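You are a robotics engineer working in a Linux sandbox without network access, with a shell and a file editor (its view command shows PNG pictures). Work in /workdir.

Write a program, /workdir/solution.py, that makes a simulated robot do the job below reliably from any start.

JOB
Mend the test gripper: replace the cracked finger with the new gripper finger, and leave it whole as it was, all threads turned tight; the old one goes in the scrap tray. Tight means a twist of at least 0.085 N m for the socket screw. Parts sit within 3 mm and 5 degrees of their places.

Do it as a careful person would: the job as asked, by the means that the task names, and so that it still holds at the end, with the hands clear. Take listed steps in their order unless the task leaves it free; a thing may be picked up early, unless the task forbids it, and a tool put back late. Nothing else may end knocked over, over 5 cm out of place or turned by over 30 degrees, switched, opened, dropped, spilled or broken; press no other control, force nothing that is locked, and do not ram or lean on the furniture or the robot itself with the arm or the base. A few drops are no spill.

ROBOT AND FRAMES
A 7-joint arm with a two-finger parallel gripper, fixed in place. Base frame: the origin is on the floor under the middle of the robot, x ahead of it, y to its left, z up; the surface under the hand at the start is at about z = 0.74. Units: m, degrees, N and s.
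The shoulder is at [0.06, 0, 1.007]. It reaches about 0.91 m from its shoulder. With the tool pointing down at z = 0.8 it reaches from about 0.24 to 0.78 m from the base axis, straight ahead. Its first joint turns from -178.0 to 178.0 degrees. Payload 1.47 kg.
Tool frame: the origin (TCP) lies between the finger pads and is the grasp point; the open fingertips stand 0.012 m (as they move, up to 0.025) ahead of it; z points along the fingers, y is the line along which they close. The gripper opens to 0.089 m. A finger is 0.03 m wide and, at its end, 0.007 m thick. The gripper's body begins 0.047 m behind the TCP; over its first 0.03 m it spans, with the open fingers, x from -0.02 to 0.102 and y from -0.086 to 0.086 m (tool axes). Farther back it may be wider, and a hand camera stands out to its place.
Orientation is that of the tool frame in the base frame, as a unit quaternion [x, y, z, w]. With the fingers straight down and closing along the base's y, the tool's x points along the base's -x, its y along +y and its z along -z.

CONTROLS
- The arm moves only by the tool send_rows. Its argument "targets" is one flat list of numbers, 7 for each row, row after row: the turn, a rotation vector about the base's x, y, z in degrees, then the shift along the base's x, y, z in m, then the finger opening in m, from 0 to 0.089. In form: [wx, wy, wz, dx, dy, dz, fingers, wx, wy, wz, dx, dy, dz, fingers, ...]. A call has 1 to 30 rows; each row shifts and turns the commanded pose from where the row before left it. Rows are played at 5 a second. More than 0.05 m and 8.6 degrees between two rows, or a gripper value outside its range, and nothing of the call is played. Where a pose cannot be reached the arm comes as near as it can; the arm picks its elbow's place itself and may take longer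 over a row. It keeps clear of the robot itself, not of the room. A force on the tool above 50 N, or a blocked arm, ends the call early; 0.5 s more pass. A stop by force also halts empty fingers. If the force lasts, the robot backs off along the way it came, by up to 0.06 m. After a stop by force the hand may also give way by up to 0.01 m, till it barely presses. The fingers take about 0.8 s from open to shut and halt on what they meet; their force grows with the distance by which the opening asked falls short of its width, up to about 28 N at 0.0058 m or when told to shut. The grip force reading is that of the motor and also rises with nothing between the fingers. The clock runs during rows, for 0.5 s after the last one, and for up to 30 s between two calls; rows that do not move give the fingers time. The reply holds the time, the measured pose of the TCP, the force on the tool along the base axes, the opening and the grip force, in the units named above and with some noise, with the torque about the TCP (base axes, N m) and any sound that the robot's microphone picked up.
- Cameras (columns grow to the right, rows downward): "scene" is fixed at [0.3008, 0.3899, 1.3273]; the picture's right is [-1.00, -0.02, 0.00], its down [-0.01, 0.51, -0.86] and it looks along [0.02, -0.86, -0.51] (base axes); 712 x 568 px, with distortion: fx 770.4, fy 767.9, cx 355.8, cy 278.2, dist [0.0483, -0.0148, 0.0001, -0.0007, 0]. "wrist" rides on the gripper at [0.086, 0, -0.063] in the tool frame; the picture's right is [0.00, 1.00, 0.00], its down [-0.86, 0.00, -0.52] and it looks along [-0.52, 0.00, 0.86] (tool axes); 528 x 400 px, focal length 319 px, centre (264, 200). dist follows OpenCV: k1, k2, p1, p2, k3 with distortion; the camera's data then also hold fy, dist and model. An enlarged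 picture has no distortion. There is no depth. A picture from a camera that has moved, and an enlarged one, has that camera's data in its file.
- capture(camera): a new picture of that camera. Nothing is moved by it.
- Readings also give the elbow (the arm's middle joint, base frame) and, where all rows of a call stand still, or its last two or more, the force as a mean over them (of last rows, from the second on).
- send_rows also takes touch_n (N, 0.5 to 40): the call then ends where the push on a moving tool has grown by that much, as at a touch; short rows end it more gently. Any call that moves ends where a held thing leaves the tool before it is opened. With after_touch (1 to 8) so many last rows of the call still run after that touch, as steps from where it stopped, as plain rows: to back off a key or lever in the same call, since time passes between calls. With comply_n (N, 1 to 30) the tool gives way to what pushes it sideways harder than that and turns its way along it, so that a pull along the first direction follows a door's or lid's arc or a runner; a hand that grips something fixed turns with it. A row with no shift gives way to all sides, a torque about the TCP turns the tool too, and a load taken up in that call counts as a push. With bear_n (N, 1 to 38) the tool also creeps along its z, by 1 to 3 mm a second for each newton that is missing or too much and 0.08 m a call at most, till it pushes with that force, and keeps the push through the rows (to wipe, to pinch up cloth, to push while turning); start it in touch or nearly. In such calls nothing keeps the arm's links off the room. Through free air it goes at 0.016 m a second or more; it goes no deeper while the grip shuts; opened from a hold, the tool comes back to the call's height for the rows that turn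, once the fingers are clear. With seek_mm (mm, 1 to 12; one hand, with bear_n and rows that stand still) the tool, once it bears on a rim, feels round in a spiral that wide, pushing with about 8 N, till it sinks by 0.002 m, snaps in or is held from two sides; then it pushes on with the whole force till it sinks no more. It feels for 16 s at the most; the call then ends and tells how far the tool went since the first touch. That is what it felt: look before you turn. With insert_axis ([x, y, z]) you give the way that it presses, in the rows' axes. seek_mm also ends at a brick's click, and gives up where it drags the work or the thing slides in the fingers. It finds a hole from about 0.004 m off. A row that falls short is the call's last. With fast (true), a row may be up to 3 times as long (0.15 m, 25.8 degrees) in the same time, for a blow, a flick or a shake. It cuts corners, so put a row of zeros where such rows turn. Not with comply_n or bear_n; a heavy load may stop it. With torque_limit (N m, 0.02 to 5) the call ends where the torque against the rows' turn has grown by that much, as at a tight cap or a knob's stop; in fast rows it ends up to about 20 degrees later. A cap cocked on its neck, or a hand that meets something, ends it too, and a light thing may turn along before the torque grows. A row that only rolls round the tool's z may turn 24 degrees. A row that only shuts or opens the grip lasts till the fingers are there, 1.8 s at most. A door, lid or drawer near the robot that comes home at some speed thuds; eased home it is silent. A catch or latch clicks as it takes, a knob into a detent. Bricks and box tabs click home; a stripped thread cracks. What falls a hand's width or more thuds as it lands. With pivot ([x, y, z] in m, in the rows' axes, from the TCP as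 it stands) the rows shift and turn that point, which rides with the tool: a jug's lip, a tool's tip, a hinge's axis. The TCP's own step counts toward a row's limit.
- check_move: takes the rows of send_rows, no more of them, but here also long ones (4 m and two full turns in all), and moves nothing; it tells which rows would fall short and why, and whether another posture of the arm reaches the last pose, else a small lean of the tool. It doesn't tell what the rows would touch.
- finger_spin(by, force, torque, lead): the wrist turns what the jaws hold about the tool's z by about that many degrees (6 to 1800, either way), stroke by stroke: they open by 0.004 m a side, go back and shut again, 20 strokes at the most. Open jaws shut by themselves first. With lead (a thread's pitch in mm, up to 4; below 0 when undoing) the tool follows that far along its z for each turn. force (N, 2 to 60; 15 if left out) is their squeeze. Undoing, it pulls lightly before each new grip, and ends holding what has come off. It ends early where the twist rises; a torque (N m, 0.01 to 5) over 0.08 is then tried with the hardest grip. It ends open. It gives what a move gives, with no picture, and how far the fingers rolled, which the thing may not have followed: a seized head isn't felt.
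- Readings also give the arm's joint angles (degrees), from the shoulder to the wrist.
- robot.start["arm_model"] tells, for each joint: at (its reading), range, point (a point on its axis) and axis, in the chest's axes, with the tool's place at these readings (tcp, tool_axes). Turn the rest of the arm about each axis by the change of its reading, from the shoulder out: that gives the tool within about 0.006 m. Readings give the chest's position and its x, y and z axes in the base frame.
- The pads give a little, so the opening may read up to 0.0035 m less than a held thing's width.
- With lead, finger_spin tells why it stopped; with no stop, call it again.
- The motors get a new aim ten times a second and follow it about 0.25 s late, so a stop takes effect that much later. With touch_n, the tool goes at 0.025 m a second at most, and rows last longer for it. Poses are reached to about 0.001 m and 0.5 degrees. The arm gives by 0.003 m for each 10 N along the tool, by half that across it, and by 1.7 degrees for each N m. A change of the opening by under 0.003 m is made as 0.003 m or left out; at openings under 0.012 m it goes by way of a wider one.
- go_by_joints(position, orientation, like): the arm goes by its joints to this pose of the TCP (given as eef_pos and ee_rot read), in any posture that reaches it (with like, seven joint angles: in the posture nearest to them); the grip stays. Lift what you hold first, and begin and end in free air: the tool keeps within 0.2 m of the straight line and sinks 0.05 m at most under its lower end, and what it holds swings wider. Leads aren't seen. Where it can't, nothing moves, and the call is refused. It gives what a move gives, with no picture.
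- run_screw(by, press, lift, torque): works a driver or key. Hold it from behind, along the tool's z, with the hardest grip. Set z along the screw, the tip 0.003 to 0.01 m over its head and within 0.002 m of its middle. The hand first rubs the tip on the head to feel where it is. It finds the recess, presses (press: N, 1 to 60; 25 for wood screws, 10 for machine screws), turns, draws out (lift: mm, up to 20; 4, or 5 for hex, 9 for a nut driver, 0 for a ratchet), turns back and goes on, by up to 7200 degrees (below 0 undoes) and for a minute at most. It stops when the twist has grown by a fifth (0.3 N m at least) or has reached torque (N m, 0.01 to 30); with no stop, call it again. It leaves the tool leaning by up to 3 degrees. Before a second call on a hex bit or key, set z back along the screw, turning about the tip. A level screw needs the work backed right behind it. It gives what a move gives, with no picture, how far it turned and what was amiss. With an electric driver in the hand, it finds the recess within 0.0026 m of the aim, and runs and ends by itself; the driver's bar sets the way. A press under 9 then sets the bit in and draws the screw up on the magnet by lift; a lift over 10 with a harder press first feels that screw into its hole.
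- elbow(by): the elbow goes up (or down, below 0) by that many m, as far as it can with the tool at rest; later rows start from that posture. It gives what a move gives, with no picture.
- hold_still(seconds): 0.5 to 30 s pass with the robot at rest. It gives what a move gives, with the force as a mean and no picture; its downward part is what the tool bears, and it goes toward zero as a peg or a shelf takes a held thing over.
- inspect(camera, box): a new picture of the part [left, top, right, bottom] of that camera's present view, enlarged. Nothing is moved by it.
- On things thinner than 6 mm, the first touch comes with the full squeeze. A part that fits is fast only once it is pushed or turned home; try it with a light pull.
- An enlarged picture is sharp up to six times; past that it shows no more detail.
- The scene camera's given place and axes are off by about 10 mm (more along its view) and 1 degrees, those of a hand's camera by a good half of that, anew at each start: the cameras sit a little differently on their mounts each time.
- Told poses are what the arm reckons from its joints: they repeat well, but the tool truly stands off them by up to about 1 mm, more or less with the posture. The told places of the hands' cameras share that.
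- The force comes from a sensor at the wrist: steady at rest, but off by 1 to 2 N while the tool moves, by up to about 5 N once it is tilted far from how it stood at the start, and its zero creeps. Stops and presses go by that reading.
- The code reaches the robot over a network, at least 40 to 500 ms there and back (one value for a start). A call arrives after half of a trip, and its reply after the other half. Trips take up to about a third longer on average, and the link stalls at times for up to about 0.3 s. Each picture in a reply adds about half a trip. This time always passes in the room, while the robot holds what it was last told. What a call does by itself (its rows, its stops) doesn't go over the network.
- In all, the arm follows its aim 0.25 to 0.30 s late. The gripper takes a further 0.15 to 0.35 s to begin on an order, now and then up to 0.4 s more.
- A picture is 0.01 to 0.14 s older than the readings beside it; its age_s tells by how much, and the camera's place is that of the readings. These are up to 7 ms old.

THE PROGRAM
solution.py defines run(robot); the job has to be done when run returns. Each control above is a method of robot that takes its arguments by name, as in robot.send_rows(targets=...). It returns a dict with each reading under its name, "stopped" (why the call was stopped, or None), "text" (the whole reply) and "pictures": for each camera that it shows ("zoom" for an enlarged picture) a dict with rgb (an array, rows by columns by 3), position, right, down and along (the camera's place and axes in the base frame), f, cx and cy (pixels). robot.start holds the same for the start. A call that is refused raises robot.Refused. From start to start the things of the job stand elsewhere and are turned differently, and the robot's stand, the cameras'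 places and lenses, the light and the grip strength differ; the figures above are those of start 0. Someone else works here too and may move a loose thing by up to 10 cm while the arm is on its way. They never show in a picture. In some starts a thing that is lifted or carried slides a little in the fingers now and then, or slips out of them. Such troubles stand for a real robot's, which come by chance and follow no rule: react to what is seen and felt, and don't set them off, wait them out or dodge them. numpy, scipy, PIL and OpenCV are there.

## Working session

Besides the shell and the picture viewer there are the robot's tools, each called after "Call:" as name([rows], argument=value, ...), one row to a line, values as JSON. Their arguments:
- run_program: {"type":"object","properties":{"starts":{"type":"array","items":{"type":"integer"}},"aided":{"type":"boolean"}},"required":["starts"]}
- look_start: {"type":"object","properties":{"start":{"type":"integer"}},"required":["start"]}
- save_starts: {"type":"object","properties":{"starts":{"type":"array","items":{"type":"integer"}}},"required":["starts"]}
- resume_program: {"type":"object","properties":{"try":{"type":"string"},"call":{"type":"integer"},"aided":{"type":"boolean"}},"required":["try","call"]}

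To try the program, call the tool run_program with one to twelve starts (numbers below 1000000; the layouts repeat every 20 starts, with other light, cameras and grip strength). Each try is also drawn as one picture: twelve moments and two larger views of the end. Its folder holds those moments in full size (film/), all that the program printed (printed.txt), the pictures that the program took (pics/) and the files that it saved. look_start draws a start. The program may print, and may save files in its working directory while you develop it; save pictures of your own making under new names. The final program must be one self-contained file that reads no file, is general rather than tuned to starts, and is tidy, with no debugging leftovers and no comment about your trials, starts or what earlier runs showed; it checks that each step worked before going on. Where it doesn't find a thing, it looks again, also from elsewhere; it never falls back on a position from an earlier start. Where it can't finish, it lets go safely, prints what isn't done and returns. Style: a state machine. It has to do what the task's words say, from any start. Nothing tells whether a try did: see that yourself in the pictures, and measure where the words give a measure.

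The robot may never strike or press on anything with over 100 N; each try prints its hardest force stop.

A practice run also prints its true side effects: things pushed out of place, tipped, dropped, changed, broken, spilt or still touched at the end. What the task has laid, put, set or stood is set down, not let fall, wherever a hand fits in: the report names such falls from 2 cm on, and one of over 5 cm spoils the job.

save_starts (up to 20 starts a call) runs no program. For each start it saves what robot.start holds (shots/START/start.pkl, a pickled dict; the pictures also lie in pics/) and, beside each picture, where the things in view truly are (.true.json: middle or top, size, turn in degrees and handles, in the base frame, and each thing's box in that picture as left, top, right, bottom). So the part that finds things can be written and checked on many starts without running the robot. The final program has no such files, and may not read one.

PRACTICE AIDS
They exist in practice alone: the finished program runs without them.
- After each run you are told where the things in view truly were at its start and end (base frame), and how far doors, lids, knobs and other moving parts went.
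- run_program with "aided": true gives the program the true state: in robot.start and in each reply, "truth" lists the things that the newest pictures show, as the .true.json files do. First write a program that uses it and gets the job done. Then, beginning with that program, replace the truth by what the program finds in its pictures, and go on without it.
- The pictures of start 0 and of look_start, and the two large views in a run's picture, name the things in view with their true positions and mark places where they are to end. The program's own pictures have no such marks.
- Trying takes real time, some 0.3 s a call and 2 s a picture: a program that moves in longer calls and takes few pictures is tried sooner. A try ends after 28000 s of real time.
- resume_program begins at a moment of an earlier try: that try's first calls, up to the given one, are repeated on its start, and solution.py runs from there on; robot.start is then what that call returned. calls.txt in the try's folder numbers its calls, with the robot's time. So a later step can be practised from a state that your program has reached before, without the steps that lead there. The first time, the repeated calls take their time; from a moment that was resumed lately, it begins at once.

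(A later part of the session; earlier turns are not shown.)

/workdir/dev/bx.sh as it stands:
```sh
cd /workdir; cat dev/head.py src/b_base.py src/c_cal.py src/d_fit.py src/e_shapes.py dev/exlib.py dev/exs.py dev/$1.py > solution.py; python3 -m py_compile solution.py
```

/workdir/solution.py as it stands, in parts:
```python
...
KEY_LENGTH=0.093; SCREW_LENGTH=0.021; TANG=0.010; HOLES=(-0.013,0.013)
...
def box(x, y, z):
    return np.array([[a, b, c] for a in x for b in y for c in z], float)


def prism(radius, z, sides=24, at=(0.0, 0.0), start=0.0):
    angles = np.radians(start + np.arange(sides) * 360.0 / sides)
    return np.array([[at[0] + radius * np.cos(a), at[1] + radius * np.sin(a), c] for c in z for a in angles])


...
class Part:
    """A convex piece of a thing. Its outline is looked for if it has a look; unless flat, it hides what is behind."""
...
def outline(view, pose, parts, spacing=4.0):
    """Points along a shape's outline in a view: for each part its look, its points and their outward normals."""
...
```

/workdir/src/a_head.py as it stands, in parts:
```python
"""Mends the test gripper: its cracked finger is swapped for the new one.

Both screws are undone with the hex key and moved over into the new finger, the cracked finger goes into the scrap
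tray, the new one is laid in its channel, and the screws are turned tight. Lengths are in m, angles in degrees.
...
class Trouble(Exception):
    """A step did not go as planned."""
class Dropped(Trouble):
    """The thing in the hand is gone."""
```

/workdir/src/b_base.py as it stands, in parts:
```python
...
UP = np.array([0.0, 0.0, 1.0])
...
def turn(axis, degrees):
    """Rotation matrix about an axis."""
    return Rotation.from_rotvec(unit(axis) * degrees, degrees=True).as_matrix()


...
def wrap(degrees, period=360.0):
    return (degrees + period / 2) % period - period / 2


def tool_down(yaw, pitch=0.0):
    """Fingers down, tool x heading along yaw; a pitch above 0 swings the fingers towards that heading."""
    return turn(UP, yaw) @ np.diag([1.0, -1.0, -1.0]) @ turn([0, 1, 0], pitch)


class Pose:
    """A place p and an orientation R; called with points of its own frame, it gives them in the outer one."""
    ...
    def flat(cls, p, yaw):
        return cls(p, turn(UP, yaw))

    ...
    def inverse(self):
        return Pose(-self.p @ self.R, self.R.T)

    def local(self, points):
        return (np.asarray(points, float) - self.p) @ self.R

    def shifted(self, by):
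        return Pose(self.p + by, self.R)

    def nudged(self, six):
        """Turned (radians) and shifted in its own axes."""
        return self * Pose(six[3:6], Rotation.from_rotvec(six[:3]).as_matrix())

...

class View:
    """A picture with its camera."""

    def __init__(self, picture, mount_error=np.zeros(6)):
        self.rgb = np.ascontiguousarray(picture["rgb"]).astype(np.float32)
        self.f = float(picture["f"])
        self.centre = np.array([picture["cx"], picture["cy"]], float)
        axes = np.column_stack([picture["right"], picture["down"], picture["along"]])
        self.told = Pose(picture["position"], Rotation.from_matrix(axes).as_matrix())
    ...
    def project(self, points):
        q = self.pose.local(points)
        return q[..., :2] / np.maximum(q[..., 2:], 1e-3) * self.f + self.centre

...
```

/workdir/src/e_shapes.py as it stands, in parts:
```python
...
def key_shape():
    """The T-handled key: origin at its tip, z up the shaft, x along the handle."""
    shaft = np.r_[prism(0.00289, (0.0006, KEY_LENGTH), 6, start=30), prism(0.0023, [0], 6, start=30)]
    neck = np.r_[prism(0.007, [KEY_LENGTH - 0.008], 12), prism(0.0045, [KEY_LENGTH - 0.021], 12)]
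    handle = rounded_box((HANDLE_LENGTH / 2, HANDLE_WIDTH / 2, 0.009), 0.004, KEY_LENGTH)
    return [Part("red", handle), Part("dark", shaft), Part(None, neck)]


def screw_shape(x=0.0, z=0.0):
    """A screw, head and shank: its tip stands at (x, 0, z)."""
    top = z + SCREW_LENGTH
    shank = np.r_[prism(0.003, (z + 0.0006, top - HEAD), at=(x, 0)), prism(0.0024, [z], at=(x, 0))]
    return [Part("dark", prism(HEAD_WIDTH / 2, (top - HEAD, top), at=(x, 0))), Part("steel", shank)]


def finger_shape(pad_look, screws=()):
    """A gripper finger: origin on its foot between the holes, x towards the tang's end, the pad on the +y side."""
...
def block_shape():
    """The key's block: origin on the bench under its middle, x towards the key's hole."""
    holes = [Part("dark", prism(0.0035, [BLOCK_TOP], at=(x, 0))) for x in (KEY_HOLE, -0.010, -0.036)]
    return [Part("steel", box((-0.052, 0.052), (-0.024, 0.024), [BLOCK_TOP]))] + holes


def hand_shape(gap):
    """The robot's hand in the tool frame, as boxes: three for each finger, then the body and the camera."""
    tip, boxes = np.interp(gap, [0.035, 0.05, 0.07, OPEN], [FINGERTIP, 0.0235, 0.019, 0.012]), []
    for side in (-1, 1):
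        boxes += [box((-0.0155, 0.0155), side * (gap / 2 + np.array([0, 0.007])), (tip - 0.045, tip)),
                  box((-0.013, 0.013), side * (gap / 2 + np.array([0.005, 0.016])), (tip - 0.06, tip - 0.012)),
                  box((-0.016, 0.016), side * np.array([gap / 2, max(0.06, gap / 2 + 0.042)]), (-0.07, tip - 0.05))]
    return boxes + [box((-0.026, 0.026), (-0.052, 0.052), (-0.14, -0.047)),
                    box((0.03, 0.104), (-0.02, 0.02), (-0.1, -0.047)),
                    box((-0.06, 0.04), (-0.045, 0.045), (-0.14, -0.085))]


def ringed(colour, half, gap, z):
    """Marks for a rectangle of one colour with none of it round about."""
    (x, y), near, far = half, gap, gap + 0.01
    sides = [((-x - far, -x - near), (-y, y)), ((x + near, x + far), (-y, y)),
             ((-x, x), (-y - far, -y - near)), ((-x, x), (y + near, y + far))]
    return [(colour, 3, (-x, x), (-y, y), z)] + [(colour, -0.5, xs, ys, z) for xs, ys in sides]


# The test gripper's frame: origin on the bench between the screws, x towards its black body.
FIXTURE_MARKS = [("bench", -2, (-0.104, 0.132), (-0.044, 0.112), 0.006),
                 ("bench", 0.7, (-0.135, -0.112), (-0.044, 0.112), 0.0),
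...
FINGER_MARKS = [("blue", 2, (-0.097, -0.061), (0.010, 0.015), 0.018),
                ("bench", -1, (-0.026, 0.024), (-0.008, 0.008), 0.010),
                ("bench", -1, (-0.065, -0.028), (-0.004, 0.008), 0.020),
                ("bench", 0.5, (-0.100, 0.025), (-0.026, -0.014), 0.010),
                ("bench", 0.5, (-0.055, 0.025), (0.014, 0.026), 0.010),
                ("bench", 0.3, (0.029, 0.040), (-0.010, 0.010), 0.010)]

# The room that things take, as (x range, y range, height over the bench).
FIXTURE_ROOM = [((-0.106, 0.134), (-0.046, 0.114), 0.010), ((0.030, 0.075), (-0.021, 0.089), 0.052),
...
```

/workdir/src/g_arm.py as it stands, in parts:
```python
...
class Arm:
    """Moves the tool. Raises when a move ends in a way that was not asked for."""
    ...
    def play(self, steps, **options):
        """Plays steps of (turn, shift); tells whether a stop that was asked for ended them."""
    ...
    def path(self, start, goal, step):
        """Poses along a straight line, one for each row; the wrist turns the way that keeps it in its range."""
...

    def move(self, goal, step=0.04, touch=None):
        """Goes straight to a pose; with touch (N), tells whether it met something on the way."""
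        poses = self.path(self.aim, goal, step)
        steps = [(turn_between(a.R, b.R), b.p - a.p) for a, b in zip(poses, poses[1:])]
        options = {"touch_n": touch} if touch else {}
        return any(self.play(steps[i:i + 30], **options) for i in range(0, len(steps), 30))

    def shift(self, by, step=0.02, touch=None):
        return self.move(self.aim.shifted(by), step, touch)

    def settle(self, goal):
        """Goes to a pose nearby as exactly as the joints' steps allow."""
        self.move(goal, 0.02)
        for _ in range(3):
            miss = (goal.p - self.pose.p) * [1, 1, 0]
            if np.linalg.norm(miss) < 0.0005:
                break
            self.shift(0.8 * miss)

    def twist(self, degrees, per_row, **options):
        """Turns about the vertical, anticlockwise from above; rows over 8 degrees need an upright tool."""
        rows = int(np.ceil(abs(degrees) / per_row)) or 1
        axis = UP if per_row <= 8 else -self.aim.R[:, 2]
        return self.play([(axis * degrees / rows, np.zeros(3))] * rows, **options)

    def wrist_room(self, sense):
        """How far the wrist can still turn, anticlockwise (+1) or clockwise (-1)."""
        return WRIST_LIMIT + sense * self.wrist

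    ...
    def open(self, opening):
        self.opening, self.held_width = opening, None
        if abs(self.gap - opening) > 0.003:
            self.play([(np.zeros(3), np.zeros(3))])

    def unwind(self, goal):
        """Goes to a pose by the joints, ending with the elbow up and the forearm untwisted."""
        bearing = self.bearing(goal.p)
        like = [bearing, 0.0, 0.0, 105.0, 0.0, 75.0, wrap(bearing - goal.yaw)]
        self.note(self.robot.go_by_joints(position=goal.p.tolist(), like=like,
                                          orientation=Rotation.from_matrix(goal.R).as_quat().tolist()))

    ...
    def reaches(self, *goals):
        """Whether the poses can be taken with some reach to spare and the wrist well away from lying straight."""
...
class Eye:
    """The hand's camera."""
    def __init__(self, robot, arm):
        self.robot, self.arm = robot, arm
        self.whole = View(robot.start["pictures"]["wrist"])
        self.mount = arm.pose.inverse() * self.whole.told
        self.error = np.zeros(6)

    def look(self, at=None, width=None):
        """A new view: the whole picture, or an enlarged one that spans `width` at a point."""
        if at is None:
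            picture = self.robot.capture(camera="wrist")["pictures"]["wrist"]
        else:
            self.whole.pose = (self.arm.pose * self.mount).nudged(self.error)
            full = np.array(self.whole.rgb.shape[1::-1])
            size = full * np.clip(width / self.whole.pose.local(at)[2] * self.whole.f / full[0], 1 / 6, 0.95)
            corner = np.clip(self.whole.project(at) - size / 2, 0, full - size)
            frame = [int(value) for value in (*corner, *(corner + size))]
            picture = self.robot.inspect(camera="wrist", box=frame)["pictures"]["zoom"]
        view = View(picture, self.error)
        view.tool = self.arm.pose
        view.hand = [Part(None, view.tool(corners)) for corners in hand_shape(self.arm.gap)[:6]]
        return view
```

```bash
cd /workdir; python3 - <<'E'
import re
p='src/g_arm.py'; s=open(p).read()
s=s.replace('''    def move(self, goal, step=0.04, touch=None):
        """Goes straight to a pose; with touch (N), tells whether it met something on the way."""
        poses = self.path(self.aim, goal, step)
''','''    def move(self, *goals, step=0.03, touch=None):
        """Goes straight from pose to pose; with touch (N), tells whether it met something on the way."""
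        poses = [self.aim]
        for goal in goals:
            poses += self.path(poses[-1], goal, step)[1:]
''')
s=s.replace("return self.move(self.aim.shifted(by), step, touch)","return self.move(self.aim.shifted(by), step=step, touch=touch)")
s=s.replace("self.move(goal, 0.02)","self.move(goal, step=0.02)")
s=s.replace('''        """Goes to a pose by the joints, ending with the elbow up and the forearm untwisted."""
        bearing = self.bearing(goal.p)
''','''        """Goes to a pose high over the bench, ending with the elbow up and the forearm untwisted."""
        self.play([(np.zeros(3), (goal.p - self.aim.p) / 20)] * 20)
        bearing = self.bearing(goal.p)
''')
s=s.replace('''        self.error = np.zeros(6)

''','''        self.error = np.zeros(6)

    @property
    def pose(self):
        return (self.arm.pose * self.mount).nudged(self.error)

''')
s=s.replace("self.whole.pose = (self.arm.pose * self.mount).nudged(self.error)","self.whole.pose = self.pose")
s=s.replace('''        view.tool = self.arm.pose
        view.hand = [Part(None, view.tool(corners)) for corners in hand_shape(self.arm.gap)[:6]]
''','''        view.hand = [Part(None, self.arm.pose(corners)) for corners in hand_shape(self.arm.gap)[:6]]
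''')
open(p,'w').write(s)

p='src/b_base.py'; s=open(p).read()
s=s.replace('''class View:''','''def holding(point, ahead, yaw, pitch=0.0):
    """The tool's pose that brings a point of the tool frame to a point of the room."""
    R = tool_down(yaw, pitch)
    return Pose(point - R @ ahead, R)


class View:''')
open(p,'w').write(s)

p='src/e_shapes.py'; s=open(p).read()
s=s.replace('''def hand_shape(gap):''','''def tray_shape():
    rim, floor = box((-0.075, 0.075), (-0.05, 0.05), [0.028]), box((-0.068, 0.068), (-0.043, 0.043), [0])
    return [Part("red", np.r_[rim, floor])]


def gripper_shape():
    """The test gripper: origin on the bench between the screws, x towards its black body."""
    return [Part("steel", box((-0.106, 0.134), (-0.046, 0.114), [0.006])),
            Part(None, box((-0.106, 0.134), (-0.046, 0.114), (0, 0.005))),
            Part(None, box((0.030, 0.075), (-0.021, 0.089), (0, 0.052))),
            Part(None, box((0.075, 0.125), (-0.002, 0.070), (0, 0.067))),
            Part(None, box((-0.100, 0.030), (0.054, 0.082), (0, 0.048))),
            Part(None, box((-0.100, 0.030), (-0.014, 0.014), (0, 0.049))),
            Part(None, box((-0.092, 0.030), (-0.025, 0.082), (0, 0.03)))]


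def backdrop_shape():
    """The room that is left to the leaflet behind the test gripper, and to the wall beside it."""
    leaflet = [box((0.16 + 0.03 * i, 0.4), (-0.3, 0.3), (0, 0.06 + 0.065 * i)) for i in range(4)]
    return [Part(None, corners) for corners in leaflet + [box((-0.4, 0.4), (-0.45, -0.345), (0, 0.25))]]


def hand_shape(gap):''')
s=s[:s.index('# The room that things take')].rstrip()+'''
BLOCK_MARKS = ringed("cream", (0.050, 0.022), 0.008, BLOCK_TOP)
TRAY_MARKS = ringed("red", (0.072, 0.047), 0.008, 0.028)
'''
s=s.replace("# The test gripper's frame: origin on the bench between the screws, x towards its black body.\nFIXTURE_MARKS","GRIPPER_MARKS")
open(p,'w').write(s)
E
cat > src/h_place.py <<'E'

# ---------------------------------------------------------------- the things on the bench

class Thing:
    """A thing with its looks, its pose as last known, and a word for where it is."""

    def __init__(self, name, place, shape, marks=None):
        self.name, self.place, self.shape, self.marks = name, place, shape, marks
        self.pose = None


def cloud(boxes):
    """Points that fill the bounds of each set of corners."""
    grids = [np.meshgrid(*(np.linspace(low, high, int((high - low) / 0.009) + 2) for low, high in zip(c.min(0), c.max(0))))
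             for c in boxes]
    return np.concatenate([np.stack(grid, -1).reshape(-1, 3) for grid in grids])


class Skyline:
    """How high things reach over each spot of the bench, with a little room round them."""

    def __init__(self, things):
        heights = np.full((1000, 1000), BENCH, np.float32)
        solids = [thing.pose(part.corners) for thing in things for part in thing.shape]
        for corners in sorted(solids, key=lambda corners: corners[:, 2].max()):
            cv2.fillConvexPoly(heights, cv2.convexHull(self.cells(corners)), float(corners[:, 2].max()))
        self.heights = cv2.dilate(heights, np.ones((5, 5), np.uint8))

    @staticmethod
    def cells(points):
        return np.int32(np.clip(points[:, :2] / 0.002 + 500.5, 0, 999))

    def headroom(self, points):
        columns, rows = self.cells(points).T
        return float(np.min(points[:, 2] - self.heights[rows, columns]))


class Workplace:
    """What is known of the bench, with the moves and looks that all steps share."""

    def __init__(self, robot):
        self.robot = robot
        self.arm = Arm(robot)
        self.eye = Eye(robot, self.arm)
        self.gripper = Thing("the test gripper", "bench", gripper_shape(), GRIPPER_MARKS)
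        self.backdrop = Thing("the backdrop", "bench", backdrop_shape())
        self.tray = Thing("the scrap tray", "bench", tray_shape(), TRAY_MARKS)
        self.block = Thing("the key's block", "bench", block_shape(), BLOCK_MARKS)
        self.key = Thing("the hex key", "block", key_shape())
        self.old = Thing("the cracked finger", "channel", finger_shape(None))
        self.new = Thing("the new finger", "bench", finger_shape("blue"), FINGER_MARKS)
        self.screws = {x: Thing(f"the {side} screw", "seated", screw_shape()) for x, side in zip(HOLES, ("front", "rear"))}
        self.things = [self.gripper, self.backdrop, self.tray, self.block, self.key, self.old, self.new,
                       *self.screws.values()]
        self.held = None    # the thing in the hand
        self.hold = None    # its pose in the tool frame

    @property
    def frame(self):
        return self.gripper.pose

    # ---- moving

    def skyline(self, but=None):
        return Skyline([t for t in self.things if t.pose is not None and t is not but and t is not self.held])

    def fitting(self, opening, but=None):
        """A test of whether the arm reaches some poses with the hand clear of all things but one."""
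        skyline, hand = self.skyline(but), cloud(hand_shape(opening))
        return lambda *poses: all(skyline.headroom(pose(hand)) > 0.002 for pose in poses) and self.arm.reaches(*poses)

    def travel(self, goal):
        """Goes to a pose in free air, lifting the hand and what it holds over whatever is in between."""
        skyline, points = self.skyline(), cloud(hand_shape(self.arm.gap))
        if self.held:
            points = np.r_[points, self.hold(cloud([part.corners for part in self.held.shape]))]
        poses = self.arm.path(self.arm.aim, goal, 0.02)
        lifts = np.array([max(0.0, 0.008 - skyline.headroom(pose(points))) for pose in poses])
        heights = np.array([pose.p[2] for pose in poses]) + lifts
        heights = np.maximum.reduce([heights, np.r_[heights[1:], 0] * (np.r_[lifts[1:], 0] > 0),
                                     np.r_[0, heights[:-1]] * (np.r_[0, lifts[:-1]] > 0)])
        heights = np.minimum(np.maximum.accumulate(heights), np.maximum.accumulate(heights[::-1])[::-1])
        self.arm.move(*(Pose([*pose.p[:2], z], pose.R) for pose, z in zip(poses, heights)), goal)

    def tool_for(self, pose):
        """Where the tool has to be for the held thing to take a pose."""
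        return pose * self.hold.inverse()

    def held_pose(self):
        return self.arm.pose * self.hold

    def grasp(self, thing, width):
        if not self.arm.grip(width):
            raise Trouble(f"the fingers did not get hold of {thing.name}")
        self.held, self.hold = thing, self.arm.pose.inverse() * thing.pose
        thing.place = "hand"

    def release(self, place, opening):
        self.held.pose, self.held.place = self.held_pose(), place
        self.held = None
        self.arm.open(opening)

    def lower(self, pose, start=0.005):
        """Lowers the held thing from just over a pose until it touches; gives how high over that pose it stopped."""
        self.arm.settle(self.tool_for(pose.shifted(start * UP)))
        self.arm.shift(-(start + 0.006) * UP, step=0.003, touch=3)
        return self.held_pose().p[2] - pose.p[2]

    def touched_at(self, level):
        """The held thing's tip touches a known level: that settles how far along its line of sight it is."""
        eye, held = self.eye.pose.p, self.held_pose()
        tip = eye + (held.p - eye) * (level - eye[2]) / (held.p - eye)[2]
        self.hold = self.arm.pose.inverse() * Pose(tip, held.R)

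    # ---- looking

    def look(self, at=None, width=None):
        """A view in which the held thing counts as part of the hand."""
        view = self.eye.look(at, width)
        if self.held:
            view.hand += [Part(None, self.held_pose()(p.corners)) for p in self.held.shape if p.walls is not None]
        return view

    def overview(self):
        """Two views of the whole work area."""
        if not self.held:
            self.arm.open(OPEN)
        views = []
        for side in (-0.09, 0.02):
            self.travel(Pose(self.frame(-0.10, side, 0.31), tool_down(self.frame.yaw, 28)))
            views.append(self.look())
        return views

    def find(self, thing, views):
        """Searches views for a thing that stands on the bench beside the test gripper."""
        def beside(points):
            return np.any(np.abs(self.frame.local(points)[..., :2] - [0.014, 0.034]) > [0.12, 0.08], axis=-1)

        rough, score = search(views, thing.marks, self.frame.p, 0.32, 0.004, 360 if thing is self.new else 180, beside)
        if score < 0.5:
            raise Trouble(f"{thing.name} is not to be seen")
        fits = [self.fit_flat(views, thing.shape, Pose.flat(rough.p, rough.yaw + flip), 0.004)
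                for flip in ((0, 180) if thing is self.block else (0,))]
        thing.pose = max(fits, key=lambda fit: fit[1])[0]
        if thing is self.block and self.key.place == "block":
            self.key.pose = self.key_at_rest()

    def key_at_rest(self):
        yaw = self.frame.yaw + wrap(self.block.pose.yaw + 90 - self.frame.yaw, 180)
        return Pose.flat(self.block.pose(KEY_HOLE, 0, KEY_REST), yaw)

    @staticmethod
    def fit_flat(views, shape, guess, reach):
        return fit_shape(views, shape, lambda x: guess.nudged([0, 0, x[0], x[1], x[2], 0]), 3, reach)

    def confirm(self, thing, middle, width):
        """Measures a thing from close by. If it is not where it was, it is searched for and the step starts anew."""
        pose, share = self.fit_flat([self.look(thing.pose(middle), width)], thing.shape, thing.pose, 0.004)
        if share < 0.55:
            self.find(thing, self.overview())
            raise Trouble(f"{thing.name} was not where it had been")
        thing.pose = pose

    def see_held(self, width):
        """Measures the held thing, which can slide between the pads; gives its pose in the tool frame."""
        def fit(views, start, reach):
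            pose, share = fit_shape(views, self.held.shape, lambda x: self.arm.pose.nudged(x) * start, 6, reach,
                                    lambda x: np.array([0.5, 0.02, 0.5, 0.05, 5, 0.05]) * x)
            return self.arm.pose.inverse() * pose, share

        views = [self.eye.look()]
        hold, share = fit(views, self.hold, 0.004)
        if share < 0.7:
            slides = [Pose([x, 0, z], turn([0, 1, 0], a)) for x in (-0.01, 0, 0.01) for z in (-0.008, 0, 0.008, 0.016)
                      for a in (-10, 0, 10)]
            hold, share = max([(hold, share + 0.05)] + [fit(views, slide * self.hold, 0.006) for slide in slides],
                              key=lambda found: found[1])
        hold, share = fit(views + [self.eye.look(self.arm.pose(hold.p), width)], hold, 0.002)
        if share < 0.4:
            raise Trouble(f"{self.held.name} cannot be made out in the hand")
        return hold
E
cat > src/i_key.py <<'E'

# ---------------------------------------------------------------- working the screws with the key

UNDO, DO_UP = 1, -1     # senses of turning, anticlockwise from above
KEY_GRIP = Pose([0, 0, KEY_LENGTH], np.diag([1.0, -1.0, -1.0]))    # the usual hold: tool frame in the key's frame
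SEAT = BENCH + CHANNEL + TANG + HEAD    # top of a seated screw
FREE = THREAD / 360 * PITCH             # how much higher a free one stands


def key_grip(key, flip=0, pitch=0):
    """The tool's pose for holding the key by its handle."""
    return key * KEY_GRIP * Pose(np.zeros(3), turn(UP, flip) @ turn([0, 1, 0], pitch))


class Driver:
    """Turns a screw stroke by stroke. Between strokes the key stands in the socket while the hand swings back."""

    def __init__(self, work, screw, sense):
        self.work, self.arm, self.screw, self.sense = work, work.arm, screw, sense
        self.top = screw.pose(0, 0, SCREW_LENGTH)
        self.turned = 0.0

    def socket(self):
        """Where the key's tip should be by now."""
        top = np.clip(self.top[2] + self.sense * self.turned / 360 * PITCH, SEAT, SEAT + FREE)
        return np.array([*self.top[:2], top - SOCKET])

    def headings(self):
        """The longest run of headings, in the sense of turning, that the key can take over the screw."""
        fits, runs = self.work.fitting(HANDLE_WIDTH), [[]]
        along = self.work.hold.yaw
        for offset in range(-165, 166, 15):
            yaw = self.arm.bearing(self.top) + self.sense * offset - along
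            if fits(*(self.work.tool_for(Pose.flat(self.top + z * UP, yaw)) for z in (-0.005, 0.015))):
                runs[-1].append(yaw)
            else:
                runs.append([])
        run = max(runs, key=len)
        if len(run) < 6:
            raise Trouble("there is no room to turn the key")
        return run

    def gauge(self, headings):
        """Finds the key's tip by a look, and by a touch on the finger between the screws."""
        work = self.work
        yaw = min(headings, key=lambda yaw: abs(wrap(yaw + work.hold.yaw - work.frame.yaw - 90)))
        spot = Pose.flat(work.frame(0, 0, CHANNEL + TANG), yaw)
        work.travel(work.tool_for(spot.shifted(0.03 * UP)))
        work.hold = work.see_held(0.05)
        self.arm.move(work.tool_for(spot.shifted(0.016 * UP)))
        miss = work.lower(spot)
        if abs(miss) < 0.0045:
            work.touched_at(spot.p[2])
        self.arm.shift(0.02 * UP)
        if abs(miss) >= 0.0045:
            raise Trouble("the key's tip was not where it seemed")

    def swing(self, degrees):
        """Turns the key about its tip while pressing it down; tells whether the twist rose."""
        pivot = self.work.held_pose().p - self.arm.pose.p
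        return self.arm.twist(self.sense * degrees, 7.5, bear_n=4, insert_axis=[0, 0, -1], pivot=pivot.tolist(),
                              torque_limit=0.12)

    def enter(self):
        """Sets the key on the screw and turns it until it has sunk into the socket, and on to the stroke's end."""
        work, headings = self.work, self.headings()
        self.gauge(headings)
        for offset in ((0, 0), (0.0008, 0), (-0.0008, 0), (0, 0.0008), (0, -0.0008)):
            start = Pose.flat(self.top + work.frame.R[:, :2] @ offset, headings[0])
            work.travel(work.tool_for(start.shifted(0.016 * UP)))
            self.arm.settle(work.tool_for(start.shifted(0.003 * UP)))
            self.arm.play([(np.zeros(3), np.zeros(3))] * 3, bear_n=4, insert_axis=[0, 0, -1])
            left = abs(headings[-1] - headings[0])
            while left > 0:
                stiff = self.swing(min(left, 75))
                left -= 75
                depth = self.top[2] - work.held_pose().p[2]
                if 0.0027 < depth < 0.0058:
                    if left > 0 and not stiff:
                        self.swing(left)
                        self.turned += left
                    if np.linalg.norm(work.see_held(0.05).p - work.hold.p) < 0.005:
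                        return
                if not 0.0003 < depth < 0.0027:
                    break
            self.arm.shift(0.012 * UP)
            if not -0.0015 < depth < 0.0027:
                break
        raise Trouble(f"the key did not go into {self.screw.name}")

    def let_go(self):
        """Leaves the key standing and raises the hand clear of it."""
        self.work.release("socket", OPEN)
        self.arm.move(Pose(self.socket() + (KEY_LENGTH + 0.03) * UP, tool_down(self.arm.pose.yaw)))

    def regrip(self, skew):
        """Takes hold of the handle as far back as the wrist goes; the closing jaws may turn it by up to `skew`."""
        work, arm, sense = self.work, self.arm, self.sense
        self.let_go()

        def swing_back():
            room = arm.wrist_room(-sense)
            ahead = (sense * (arm.pose.yaw - work.key.pose.yaw) - room) % 180
            back = room if ahead <= skew else room - (180 - ahead)
            if abs(back) > 3:
                arm.twist(-sense * back, 24)

        swing_back()
        key = work.see_standing_key(self.socket(), SOCKET)
        leaning = key.R[2, 2] < np.cos(np.radians(5))
        skew = 0 if leaning else skew
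        swing_back()
        upright = Pose.flat(self.socket(), key.yaw + wrap(arm.pose.yaw - key.yaw, 180))
        if leaning:
            grip = key_grip(key, wrap(arm.pose.yaw - upright.yaw))
            arm.move(grip.nudged([0, 0, 0, 0, 0, -0.03]), grip, step=0.01)
            work.grasp(work.key, HANDLE_WIDTH)
            arm.move(work.tool_for(upright), step=0.004)
        else:
            arm.move(Pose(self.socket() + KEY_LENGTH * UP, tool_down(arm.pose.yaw)), step=0.015)
            work.key.pose = upright
            work.grasp(work.key, HANDLE_WIDTH)
        self.turned += sense * wrap(upright.yaw - key.yaw)

    def stroke(self, per_row, limit):
        """Turns as far as the wrist goes; tells whether the twist rose by `limit` before."""
        wrist = self.arm.wrist
        stiff = self.arm.twist(self.sense * self.arm.wrist_room(self.sense), per_row, bear_n=3, torque_limit=limit)
        self.turned += abs(self.arm.wrist - wrist)
        return stiff

    def undo(self):
        needed = (SEAT + FREE - self.top[2]) / PITCH * 360 + 150
        while self.turned < needed:
            self.regrip(26)
            self.stroke(24, 0.35)

    def do_up(self):
        """Runs the screw in, more gently near its seat, and then pulls it tight."""
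        brisk = (self.top[2] - SEAT) / PITCH * 360 - 450
        while self.turned < brisk + 1800:
            early = self.turned < brisk
            self.regrip(26 if early else 0)
            if self.stroke(24 if early else 12, 0.12):
                for _ in range(8):
                    if abs(self.arm.torque[2]) < TIGHT and self.arm.wrist_room(self.sense) > 0:
                        self.arm.twist(self.sense * 4, 4)
                if abs(self.arm.torque[2]) >= TIGHT:
                    return
        raise Trouble(f"{self.screw.name} does not come tight")

    def withdraw(self, homeward):
        """Draws the key out. If it goes back to its block next, it is first taken in a hold that reaches there."""
        work = self.work
        if homeward and not work.reaches_block(work.hold):
            self.let_go()
            self.arm.twist(wrap(work.key.pose.yaw - self.arm.bearing(self.top), 180) + self.arm.wrist, 24)
            key, fits = work.see_standing_key(self.socket(), SOCKET), work.fitting(0.045, but=work.key)
            grips = [key_grip(key, flip, pitch) for pitch in KEY_PITCHES for flip in (0, 180)]
            work.take_handle(first(grips, lambda grip: fits(grip) and work.reaches_block(grip.inverse() * key)))
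            self.arm.move(work.tool_for(Pose.flat(self.socket(), key.yaw)), step=0.004)
        elif abs(self.arm.torque[2]) > 0.05:
            self.arm.twist(-self.sense * 6, 6)
        self.arm.shift(0.016 * UP, step=0.005)
E
cat > src/j_job.py <<'E'

# ---------------------------------------------------------------- the job

KEY_PITCHES = (0, 10, 15, 20, -10)
SCREW_GRIPS = dict(zip(HOLES, (-0.003, 0.002)))     # where along the pads each screw is held, clear of its neighbours
HOPS = ((0, 0), (1, 0), (-1, 0), (0, 1), (0, -1), (2, 0), (-2, 0))


def first(candidates, test):
    for candidate in candidates:
        if test(candidate):
            return candidate
    raise Trouble("the hand cannot get there")


def finger_grip(finger, x=-0.041, flip=0, pitch=0):
    """The tool's pose for holding a finger by its sides."""
    return holding(finger(x, 0, 0.004 + 0.0155 * abs(np.sin(np.radians(pitch)))), (0, 0, FINGERTIP), finger.yaw + flip, pitch)


def screw_grip(finger, x):
    """The tool's pose for holding a free screw that stands in a finger."""
    return holding(finger(x, 0, TANG + 0.0012), (SCREW_GRIPS[x], 0, FINGERTIP), finger.yaw)


class Job(Workplace):
    """The state machine. Each state is a method that returns the next one; plan picks it from how things stand."""

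    def run(self):
        state, troubles = self.find_gripper, Counter()
        while state:
            try:
                state = state()
            except (Trouble, self.robot.Refused) as trouble:
                print(f"{state.__name__}: {trouble}")
                troubles[state.__name__] += 1
                if isinstance(trouble, Dropped):
                    self.note_loss()
                if troubles[state.__name__] > 4 or state == self.give_up:
                    state = self.give_up if state != self.give_up else None
                elif self.ready:
                    state = self.plan
        print("\n".join(f"not done: {what}" for what in self.left_to_do()) or "done")

    ready = False

    def screws_that_are(self, *places):
        return [x for x, screw in self.screws.items() if screw.place in places]

    def plan(self):
        if self.held is self.key:
            return self.undo if self.screws_that_are("seated") else self.tighten if self.screws_that_are("started") \
                else self.stow_key
        if self.held:
            return {self.old: self.scrap_old, self.new: self.fit_new}.get(self.held, self.insert_screw)
        if any(thing.place in ("lost", "socket") for thing in self.things):
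            return self.give_up
        if self.new.place == "bench" and not self.handy(self.fitting(0.036, but=self.new), self.new.pose):
            return self.turn_new
        if self.screws_that_are("seated", "started"):
            return self.take_key
        if self.screws_that_are("free"):
            return self.take_screw
        if self.old.place == "channel":
            return self.take_old
        return self.take_new if self.new.place == "bench" else self.finish

    def left_to_do(self):
        goals = [(self.old, "tray", "is not in the scrap tray"), (self.new, "channel", "is not fitted"),
                 *((screw, "tight", "is not tight in the new finger") for screw in self.screws.values()),
                 (self.key, "block", "is not back in its block")]
        return [f"{thing.name} {words}" for thing, place, words in goals if thing.place != place]

    def note_loss(self):
        lost = self.held or self.key
        lost.pose, lost.place = self.held_pose() if self.held else lost.pose, "lost"
        self.held = self.arm.held_width = None

    # ---- getting to know the bench

    def find_gripper(self):
        scene = View(self.robot.capture(camera="scene")["pictures"]["scene"])
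        rough, score = search([scene], GRIPPER_MARKS, [0.3, 0], 0.8, 0.012)
        if score < 0.35:
            self.arm.unwind(Pose(turn(UP, 25) @ self.arm.pose.p, tool_down(self.arm.bearing(self.arm.pose.p) + 25)))
            raise Trouble("the test gripper is not to be seen")
        self.arm.unwind(Pose(rough(-0.05, 0, 0.34), tool_down(rough.yaw)))
        self.arm.move(Pose(rough(-0.05, 0, 0.31), tool_down(rough.yaw, 28)))
        self.gripper.pose, score = search([self.look()], GRIPPER_MARKS, rough.p, 0.15, 0.006)
        if score < 0.45:
            raise Trouble("the test gripper is not where it seemed")
        self.backdrop.pose = self.frame
        return self.calibrate

    def calibrate(self):
        """Works out how the hand's camera sits, from views of the lettering on the test gripper."""
        lettering, views = Pose(self.frame(0.052, 0.034, 0.052), self.frame.R), []
        for ahead, yaw, pitch in (((0.04, 0, 0.12), 0, 10), ((0, 0, 0.11), 85, 25), ((0, 0, 0.10), 85, 0),
                                  ((0, 0, 0.05), 0, 0), ((0, 0, 0.09), -85, 0), ((0.04, 0.02, 0.11), -85, 25)):
            self.travel(holding(lettering.p, ahead, self.arm.bearing(lettering.p) + yaw, pitch))
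            views.append(self.look())
        self.eye.error, lettering, misfit = fit_mount(views, lettering)
        self.gripper.pose = Pose.flat(lettering(-0.052, -0.034, 0) * [1, 1, 0] + BENCH * UP, self.frame.yaw)
        if misfit > 0.0008:
            raise Trouble("the views of the lettering do not agree")
        return self.survey

    def survey(self):
        views = self.overview()
        self.gripper.pose, share = self.fit_flat(views, self.gripper.shape, self.frame, 0.005)
        if share < 0.4:
            raise Trouble("the test gripper's plate cannot be made out")
        for thing in (self.tray, self.block, self.new):
            self.find(thing, views)
        self.measure_screws()
        middle = np.mean([screw.pose(0, 0, SCREW_LENGTH) for screw in self.screws.values()], 0)
        self.eye.error[3:] += (SEAT - middle[2]) * UP @ self.eye.pose.R
        self.gripper.pose = Pose([*middle[:2], BENCH], self.frame.R)
        self.old.pose = self.frame.shifted(CHANNEL * UP)
        for x, screw in self.screws.items():
            screw.pose = Pose(self.frame(x, 0, SEAT - SCREW_LENGTH - BENCH), self.frame.R)
        self.ready = True
        return self.plan

    def measure_screws(self):
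        """Measures the screws' heads in the test gripper from two sides; gives how far each stands above its seat."""
        middle, views, rises = self.frame(0, 0, SEAT - BENCH), [], {}
        for side in sorted((-90, 90), key=lambda side: side * self.arm.wrist):
            self.travel(holding(middle, (0, 0, 0.13), self.frame.yaw + side))
            views.append(self.look(middle, 0.06))
        for x in self.screws_that_are("seated", "free", "started", "tight"):
            guesses = [Pose(self.frame(x, 0, SEAT - SCREW_LENGTH - BENCH + rise), self.frame.R) for rise in (0, FREE)]
            pose, share = max((fit_shape(views, screw_shape()[:1], guess.shifted, 3, 0.003) for guess in guesses),
                              key=lambda fit: fit[1])
            if share < 0.5:
                raise Trouble(f"{self.screws[x].name} cannot be made out")
            self.screws[x].pose, rises[x] = pose, pose.p[2] + SCREW_LENGTH - SEAT
        return rises

    # ---- the key

    def see_standing_key(self, tip, sunk):
        """Measures how the key stands whose tip is sunk into something at a known point."""
        view = self.eye.look()
        handle, score = search([view], ringed("red", (0.026, 0.007), 0.006, tip[2] + KEY_LENGTH - BENCH),
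                               tip, 0.03, 0.002, 180)
        if score < 0.5:
            raise Dropped("the key does not stand where it was left")
        lean = Rotation.from_rotvec(np.cross(UP, handle.p - tip) / KEY_LENGTH).as_matrix()
        guess = Pose(tip, lean @ turn(UP, self.key.pose.yaw + wrap(handle.yaw - self.key.pose.yaw, 180)))
        shape = self.key.shape + [Part(None, prism(0.006, (-0.002, sunk + 0.004), 8))]
        self.key.pose, _ = fit_shape([view], shape, lambda x: guess.nudged([*x, 0, 0, 0]), 3, 0.004)
        return self.key.pose

    def take_handle(self, grip):
        self.arm.open(0.045)
        self.travel(grip.nudged([0, 0, 0, 0, 0, -0.045]))
        if self.arm.move(grip, step=0.005, touch=5):
            self.arm.shift(0.03 * UP)
            raise Trouble("the fingers met something on their way to the key")
        self.grasp(self.key, HANDLE_WIDTH)

    def stow_pose(self, hold):
        """The key's pose at rest, turned whichever way round a hold reaches it; None if neither does."""
        fits, rest = self.fitting(0.045, but=self.key), self.key_at_rest()
        poses = [Pose.flat(rest.p, rest.yaw + flip) for flip in (0, 180)]
        poses.sort(key=lambda pose: abs(wrap((pose * hold.inverse()).yaw - self.frame.yaw)))
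        return next((pose for pose in poses if fits(*(pose.shifted(z * UP) * hold.inverse() for z in (0, 0.055)))), None)

    def reaches_block(self, hold):
        return self.stow_pose(hold) is not None

    def take_key(self):
        def grip(key):
            fits = self.fitting(0.045, but=self.key)
            grips = [key_grip(key, flip, pitch) for pitch in KEY_PITCHES for flip in (0, 180)]
            return first(grips, lambda pose: fits(pose, pose.shifted(0.055 * UP)))

        self.arm.open(OPEN)
        self.travel(grip(self.key_at_rest()).shifted(0.05 * UP))
        self.confirm(self.block, (0, 0, BLOCK_TOP), 0.15)
        self.key.pose = self.key_at_rest()
        self.take_handle(grip(self.see_standing_key(self.key.pose.p, BLOCK_TOP - KEY_REST)))
        self.arm.shift(self.key.pose.R[:, 2] * 0.036, step=0.01)
        return self.plan

    def undo(self):
        todo = self.screws_that_are("seated")
        driver = Driver(self, self.screws[todo[0]], UNDO)
        driver.enter()
        driver.undo()
        self.screws[todo[0]].place = "free"
        driver.withdraw(homeward=len(todo) == 1)
        return self.plan

    def tighten(self):
        todo = self.screws_that_are("started")
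        driver = Driver(self, self.screws[todo[0]], DO_UP)
        driver.enter()
        driver.do_up()
        self.screws[todo[0]].place = "tight"
        driver.withdraw(homeward=len(todo) == 1)
        return self.plan

    def stow_key(self):
        depth = BLOCK_TOP - KEY_REST
        rest = self.stow_pose(self.hold)
        if rest is None:
            raise Trouble("the block is out of reach")
        self.travel(self.tool_for(rest.shifted(0.05 * UP)))
        self.hold = self.see_held(0.05)
        self.confirm(self.block, (0, 0, BLOCK_TOP), 0.15)
        rest = Pose(self.key_at_rest().p, rest.R)
        for attempt, hop in enumerate(HOPS[:1] + HOPS):
            mouth = rest.shifted(depth * UP + rest.R[:, :2] @ hop * 0.0012)
            if self.lower(mouth) < -0.004:
                self.arm.shift(-depth * UP, step=0.004, touch=4)
                if self.held_pose().p[2] < rest.p[2] + 0.008:
                    self.release("block", 0.045)
                    self.key.pose = rest
                    self.arm.shift(0.05 * UP)
                    return self.plan
                break
            if attempt == 0:
                self.touched_at(mouth.p[2])
            self.arm.shift(0.004 * UP)
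        self.arm.move(self.tool_for(mouth.shifted(0.015 * UP)), step=0.01)
        raise Trouble("the key did not go into its block")

    # ---- the screws

    def take_screw(self):
        for x, rise in self.measure_screws().items():
            if rise < FREE - 0.0018:
                self.screws[x].place = "seated"
                raise Trouble(f"{self.screws[x].name} is still in its thread")
        x = self.screws_that_are("free")[0]
        screw = self.screws[x]
        grip = screw_grip(self.old.pose, x)
        grip = grip.shifted((screw.pose.p - self.old.pose(x, 0, 0)) * [1, 1, 0])
        self.arm.open(0.02)
        self.travel(grip.shifted(0.03 * UP))
        self.arm.settle(grip.shifted(0.013 * UP))
        if self.arm.move(grip, step=0.004, touch=4) and self.arm.pose.p[2] > grip.p[2] + 0.002:
            raise Trouble(f"the fingers met something on their way to {screw.name}")
        self.grasp(screw, HEAD_WIDTH)
        self.hold = Pose(self.hold.p * [1, 0, 1], self.hold.R)
        if self.arm.shift(0.014 * UP, step=0.004, touch=6):
            self.release("seated", 0.02)
            raise Trouble(f"{screw.name} is still in its thread")
        return self.plan

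    def insert_screw(self):
        x = next(x for x, screw in self.screws.items() if screw is self.held)
        fits = self.fitting(HEAD_WIDTH)
        stances = [self.tool_for(Pose.flat(self.new.pose(x - 0.005, y, z), self.new.pose.yaw))
                   for z in (0.032, 0.045, 0.08) for y in (-0.025, 0.025)]
        self.travel(first(stances, fits))
        hold = self.see_held(0.04)
        if np.linalg.norm(hold.p - self.hold.p) > 0.002:
            self.hold = hold
        self.confirm(self.new, (-0.02, 0, TANG), 0.13)
        self.travel(self.tool_for(Pose.flat(self.new.pose(x, 0, 0.03), self.new.pose.yaw)))
        for hop in HOPS:
            mouth = Pose.flat(self.new.pose(x + 0.001 * hop[0], 0.001 * hop[1], TANG), self.new.pose.yaw)
            if self.lower(mouth, 0.003) < -0.0025:
                self.arm.shift(-0.008 * UP, step=0.003, touch=3)
                self.release("new finger", 0.02)
                self.screws[x].pose = None
                self.new.shape = finger_shape("blue", self.screws_that_are("new finger"))
                self.arm.shift(0.03 * UP)
                return self.plan
            self.arm.shift(0.003 * UP)
        self.arm.shift(0.02 * UP)
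        raise Trouble(f"{self.held.name} did not go into the new finger")

    # ---- the fingers

    def take_finger(self, finger, grip):
        self.travel(grip.shifted(0.03 * UP))
        if self.arm.move(grip, step=0.005, touch=5) and self.arm.pose.p[2] > grip.p[2] + 0.003:
            raise Trouble(f"the fingers met something on their way to {finger.name}")
        place = finger.place
        self.grasp(finger, FINGER_WIDTH)
        self.hold = Pose(self.hold.p * [1, 0, 1], self.hold.R)
        if self.arm.shift(0.018 * UP, step=0.005, touch=10):
            self.release(place, 0.034)
            raise Trouble(f"{finger.name} is stuck")

    def lay_finger(self, pose, place):
        self.travel(self.tool_for(pose.shifted(0.025 * UP)))
        self.arm.shift(-0.04 * UP, step=0.004, touch=3)
        finger = self.held
        self.release(place, 0.034)
        finger.pose = pose
        self.arm.shift(0.04 * UP)

    def take_old(self):
        self.arm.open(0.034)
        self.take_finger(self.old, finger_grip(self.old.pose))
        return self.plan

    def scrap_old(self):
        def in_tray():
            yaw = self.frame.yaw + wrap(self.tray.pose.yaw - self.frame.yaw, 180)
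            return Pose.flat(self.tray.pose.p, yaw) * Pose.flat([0.037, -0.002, 0.004], 0)

        self.travel(self.tool_for(in_tray().shifted(0.08 * UP)))
        self.confirm(self.tray, (0, 0, 0.02), 0.25)
        self.hold = self.see_held(0.09)
        self.lay_finger(in_tray(), "tray")
        return self.plan

    @staticmethod
    def handy(fits, finger):
        """Whether the new finger, lying so, can be given its screws and be picked up for fitting."""
        return fits(finger_grip(finger), finger_grip(finger).shifted(0.06 * UP), *(screw_grip(finger, x) for x in HOLES))

    def spot_for_new(self, hold):
        """The nearest free place where the new finger lies handy and can be laid from a hold."""
        fits, skyline = self.fitting(0.036, but=self.new), self.skyline(but=self.new)
        body = cloud([box((-0.11, 0.035), (-0.03, 0.03), [0.001])])
        spots = [self.frame * Pose.flat([x, y, 0], yaw) * Pose.flat([0.037, 0, 0], 0)
                 for x in (-0.07, -0.11, -0.15) for y in (-0.10, -0.14, -0.18) for yaw in range(-90, 91, 30)]
        spots.sort(key=lambda spot: np.linalg.norm(spot.p - self.new.pose.p) + 0.0005 * abs(wrap(spot.yaw - self.frame.yaw)))
        return first(spots, lambda spot: skyline.headroom(spot(body)) > 0 and fits(spot * hold.inverse())
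                     and self.handy(fits, spot))

    def turn_new(self):
        """Lays the new finger where it is handy."""
        def grip():
            fits = self.fitting(0.036, but=self.new)
            grips = [finger_grip(self.new.pose, x, flip, pitch)
                     for pitch in (0, 30) for x in (-0.041, -0.01, 0.012) for flip in (0, 180)]
            return first(grips, lambda pose: fits(pose, pose.shifted(0.06 * UP)))

        self.arm.open(0.036)
        self.travel(grip().shifted(0.06 * UP))
        self.confirm(self.new, (-0.03, 0, TANG), 0.17)
        spot = self.spot_for_new(grip().inverse() * self.new.pose)
        self.take_finger(self.new, grip())
        self.lay_finger(spot, "bench")
        return self.plan

    def take_new(self):
        self.arm.open(0.036)
        self.travel(finger_grip(self.new.pose).shifted(0.06 * UP))
        self.confirm(self.new, (-0.03, 0, TANG), 0.17)
        self.take_finger(self.new, finger_grip(self.new.pose))
        return self.plan

    def fit_new(self):
        seat = self.frame.shifted(CHANNEL * UP)
        self.travel(self.tool_for(Pose(seat(-0.01, -0.055, 0.035), seat.R)))
        hold = self.see_held(0.09)
        if np.linalg.norm(hold.p - self.hold.p) > 0.003:
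            self.hold = hold
            self.lay_finger(self.spot_for_new(hold), "bench")
            raise Trouble("the new finger slid in the hand")
        self.travel(self.tool_for(Pose(seat(-0.001, 0, 0.035), seat.R)))
        for hop in ((-1, 0), (-2, 0.6), (-2, -0.6), (-3, 1.2), (-3, -1.2)):
            if self.lower(Pose(seat(0.001 * hop[0], 0.001 * hop[1], 0), seat.R), 0.013) < 0.0015:
                self.arm.shift(seat.R[:, 0] * 0.001 * (2 - hop[0]), step=0.001, touch=3)
                self.release("channel", 0.034)
                self.new.pose = seat
                self.arm.shift(0.04 * UP)
                for screw in self.screws.values():
                    screw.place = "started"
                self.measure_screws()
                return self.plan
            self.arm.shift(0.004 * UP)
        raise Trouble("the new finger did not go into its channel")

    # ---- the end

    def finish(self):
        for x, rise in self.measure_screws().items():
            if rise > 0.0012:
                self.screws[x].place = "started"
                raise Trouble(f"{self.screws[x].name} is not down on its seat")
        self.travel(Pose(self.frame(-0.08, 0, 0.28), tool_down(self.frame.yaw)))

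    def give_up(self):
        if self.held:
            self.arm.shift(-0.2 * UP, step=0.005, touch=3)
            self.release("bench", 0.045)
        self.arm.shift(0.1 * UP)


def run(robot):
    Job(robot).run()
E
cat > dev/tail.py <<'E'


# ================================================================ dev only
import json, pickle, traceback
DEV = dict(n=0, tag='', T={}, looks=[], fits=[], t=0.0)
NOTE = open('notes.txt', 'w')
def note(*a):
    NOTE.write(f"[{DEV['n']} t{DEV['t']:.0f}] " + ' '.join(str(x) for x in a) + '\n'); NOTE.flush()
def mm(v): return np.round(np.asarray(v) * 1000, 1).tolist()
class Logged:
    def __init__(s, robot):
        s._r = robot; s.start = robot.start; s.Refused = robot.Refused; s.f = open('log.jsonl', 'w')
    def __getattr__(s, name):
        fn = getattr(s._r, name)
        def call(**k):
            r = fn(**k); DEV['n'] += 1; DEV['t'] = r.get('t', DEV['t']); T = {}
            for t in r.get('truth', []) or []: T.setdefault(t['name'], []).append(t)
            DEV['T'].update(T); DEV['last'] = r
            d = {a: b for a, b in r.items() if a != 'pictures'}
            s.f.write(json.dumps({'n': DEV['n'], 'tag': DEV['tag'], 'call': name, 'args': k, 'reply': d}, default=lambda x: np.asarray(x).tolist()) + '\n'); s.f.flush()
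            for l in r.get('text', '').split('\n'):
                if 'heard' in l: note('  ', l[:80])
            return r
        return call
_look = Eye.look
def look(self, at=None, width=None):
    v = _look(self, at, width); v.n = DEV['n']; p = list(DEV['last']['pictures'].values())[0]
    DEV['looks'].append(dict(n=v.n, tag=DEV['tag'], cam={k: x for k, x in p.items() if k != 'rgb'}, cal=self.error.copy(), tool=(self.arm.pose.p, self.arm.pose.R), gap=self.arm.gap, truth=DEV['last'].get('truth'),
                             hold=(JOB.held.name, JOB.hold.p, JOB.hold.R) if JOB.held else None, frame=(JOB.frame.p, JOB.frame.R) if JOB.frame else None))
    return v
Eye.look = look
_fit = fit_shape
def fit_shape(views, parts, place, count, reach, prior=None):
    pose, share = _fit(views, parts, place, count, reach, prior)
    DEV['fits'].append(dict(n=DEV['n'], tag=DEV['tag'], share=share, pose=(pose.p, pose.R), px=[(v.n, np.concatenate([v.project(pose(p)) for _, p, _ in outline(v, pose, parts)] + [np.zeros((0, 2))]).astype(np.float16)) for v in views]))
    DEV['share'] = share
    return pose, share
_search = search
def search(views, marks, *a, **k):
    pose, score = _search(views, marks, *a, **k); DEV['score'] = score
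    if len(views) > 1 or marks is GRIPPER_MARKS: note('  search', marks[0][0], round(score, 2))
    return pose, score
_mount = fit_mount
def fit_mount(*a):
    r = _mount(*a); note('  cal', mm(r[0]), 'worst', mm(r[2]), 'z', mm(r[1].p[2])); return r
def spy(cls, name, after=None):
    fn = getattr(cls, name)
    def call(self, *a, **k):
        r = fn(self, *a, **k)
        try: note('  ', name, after(self, r, *a) if after else '')
        except Exception as e: note('  ', name, 'spy failed', repr(e))
        return r
    setattr(cls, name, call)
def state(name):
    fn = getattr(Job, name)
    def call(self):
        DEV['tag'] = name
        if name != 'plan': note(name.upper())
        try: return fn(self)
        except Exception as e: note('!!', type(e).__name__, e); raise
    call.__name__ = name; setattr(Job, name, call)
lean = lambda R: np.round(np.degrees(R[:2, 2]), 1).tolist()
def true_hold(job):
    n = {'the hex key': 'hex key', 'the new finger': 'gripper finger', 'the cracked finger': 'cracked finger'}.get(job.held.name, 'socket screw')
    if n not in DEV['T']: return ''
    c = min((np.array(t['centre']) for t in DEV['T'][n]), key=lambda c: np.linalg.norm(c - job.arm.pose.p))
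    return f'true centre {mm(job.arm.pose.local(c))}'
spy(Workplace, 'see_held', lambda s, r, *a: f"{mm(r.p)} was {mm(s.hold.p)} lean {lean(r.R)} q{DEV['share']:.2f} {true_hold(s)}")
spy(Workplace, 'lower', lambda s, r, *a: mm(r))
spy(Workplace, 'touched_at', lambda s, r, *a: mm(s.hold.p))
spy(Workplace, 'confirm', lambda s, r, t, *a: f"{t.name} {mm(s.frame.local(t.pose.p))} y{wrap(t.pose.yaw - s.frame.yaw):.1f} q{DEV['share']:.2f}")
spy(Workplace, 'find', lambda s, r, t, *a: f"{t.name} {mm(s.frame.local(t.pose.p))} y{wrap(t.pose.yaw - s.frame.yaw):.1f} q{[round(f['share'], 2) for f in DEV['fits'][-2:]]}")
spy(Job, 'measure_screws', lambda s, r: f"{[mm(s.frame.local(s.screws[x].pose.p) - [x, 0, 0.023]) for x in r]} q{[round(f['share'], 2) for f in DEV['fits'][-2 * len(r):]]} yaw {s.frame.yaw:.2f}")
spy(Job, 'see_standing_key', lambda s, r, *a: f"lean {lean(r.R)} s{DEV['score']:.2f} q{DEV['share']:.2f} true tilt {DEV['T'].get('hex key', [{}])[0].get('tilt')}")
spy(Driver, 'swing', lambda s, r, *a: f"{a} stiff {r} tip {mm((s.work.held_pose().p - s.top) @ s.work.frame.R)} F{s.arm.force.tolist()}")
spy(Driver, 'stroke', lambda s, r, *a: f"stiff {r} turned {s.turned:.0f} tip {mm(s.work.held_pose().p - s.socket())} F{s.arm.force.tolist()} T{s.arm.torque[2]}")
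spy(Driver, 'do_up', lambda s, r: f"T{s.arm.torque[2]}")
for name in [n for n, f in vars(Job).items() if callable(f) and getattr(f, '__code__', None) and f.__code__.co_argcount == 1 and n not in ('run', 'left_to_do', 'note_loss', 'measure_screws') and f.__name__ != 'call']: state(name)
def run(robot):
    global JOB
    JOB = Job(Logged(robot))
    try: JOB.run()
    except Exception: print(traceback.format_exc()[-700:])
    finally: pickle.dump({k: DEV[k] for k in ('looks', 'fits')}, open('meta.pkl', 'wb')); print('t', DEV['t'], 'calls', DEV['n'])
E
cat > dev/build.sh <<'E'
#!/bin/bash
# build.sh [final]
cd /workdir
python3 - "$1" <<'P'
import glob,sys
s='\n\n'.join(open(f).read().strip('\n')+'\n' for f in sorted(glob.glob('src/*.py')))
if sys.argv[1]!='final': s+=open('dev/tail.py').read()
open('solution.py','w').write(s); compile(s,'solution.py','exec'); print(len(s.split('\n')),'lines')
P
E
chmod +x dev/build.sh; dev/build.sh; cd /tmp && python3 -c "exec(open('/workdir/solution.py').read())"; python3 -m pyflakes /workdir/solution.py 2>&1 | head
```

```text
1491 lines
python3.13: No module named pyflakes
```

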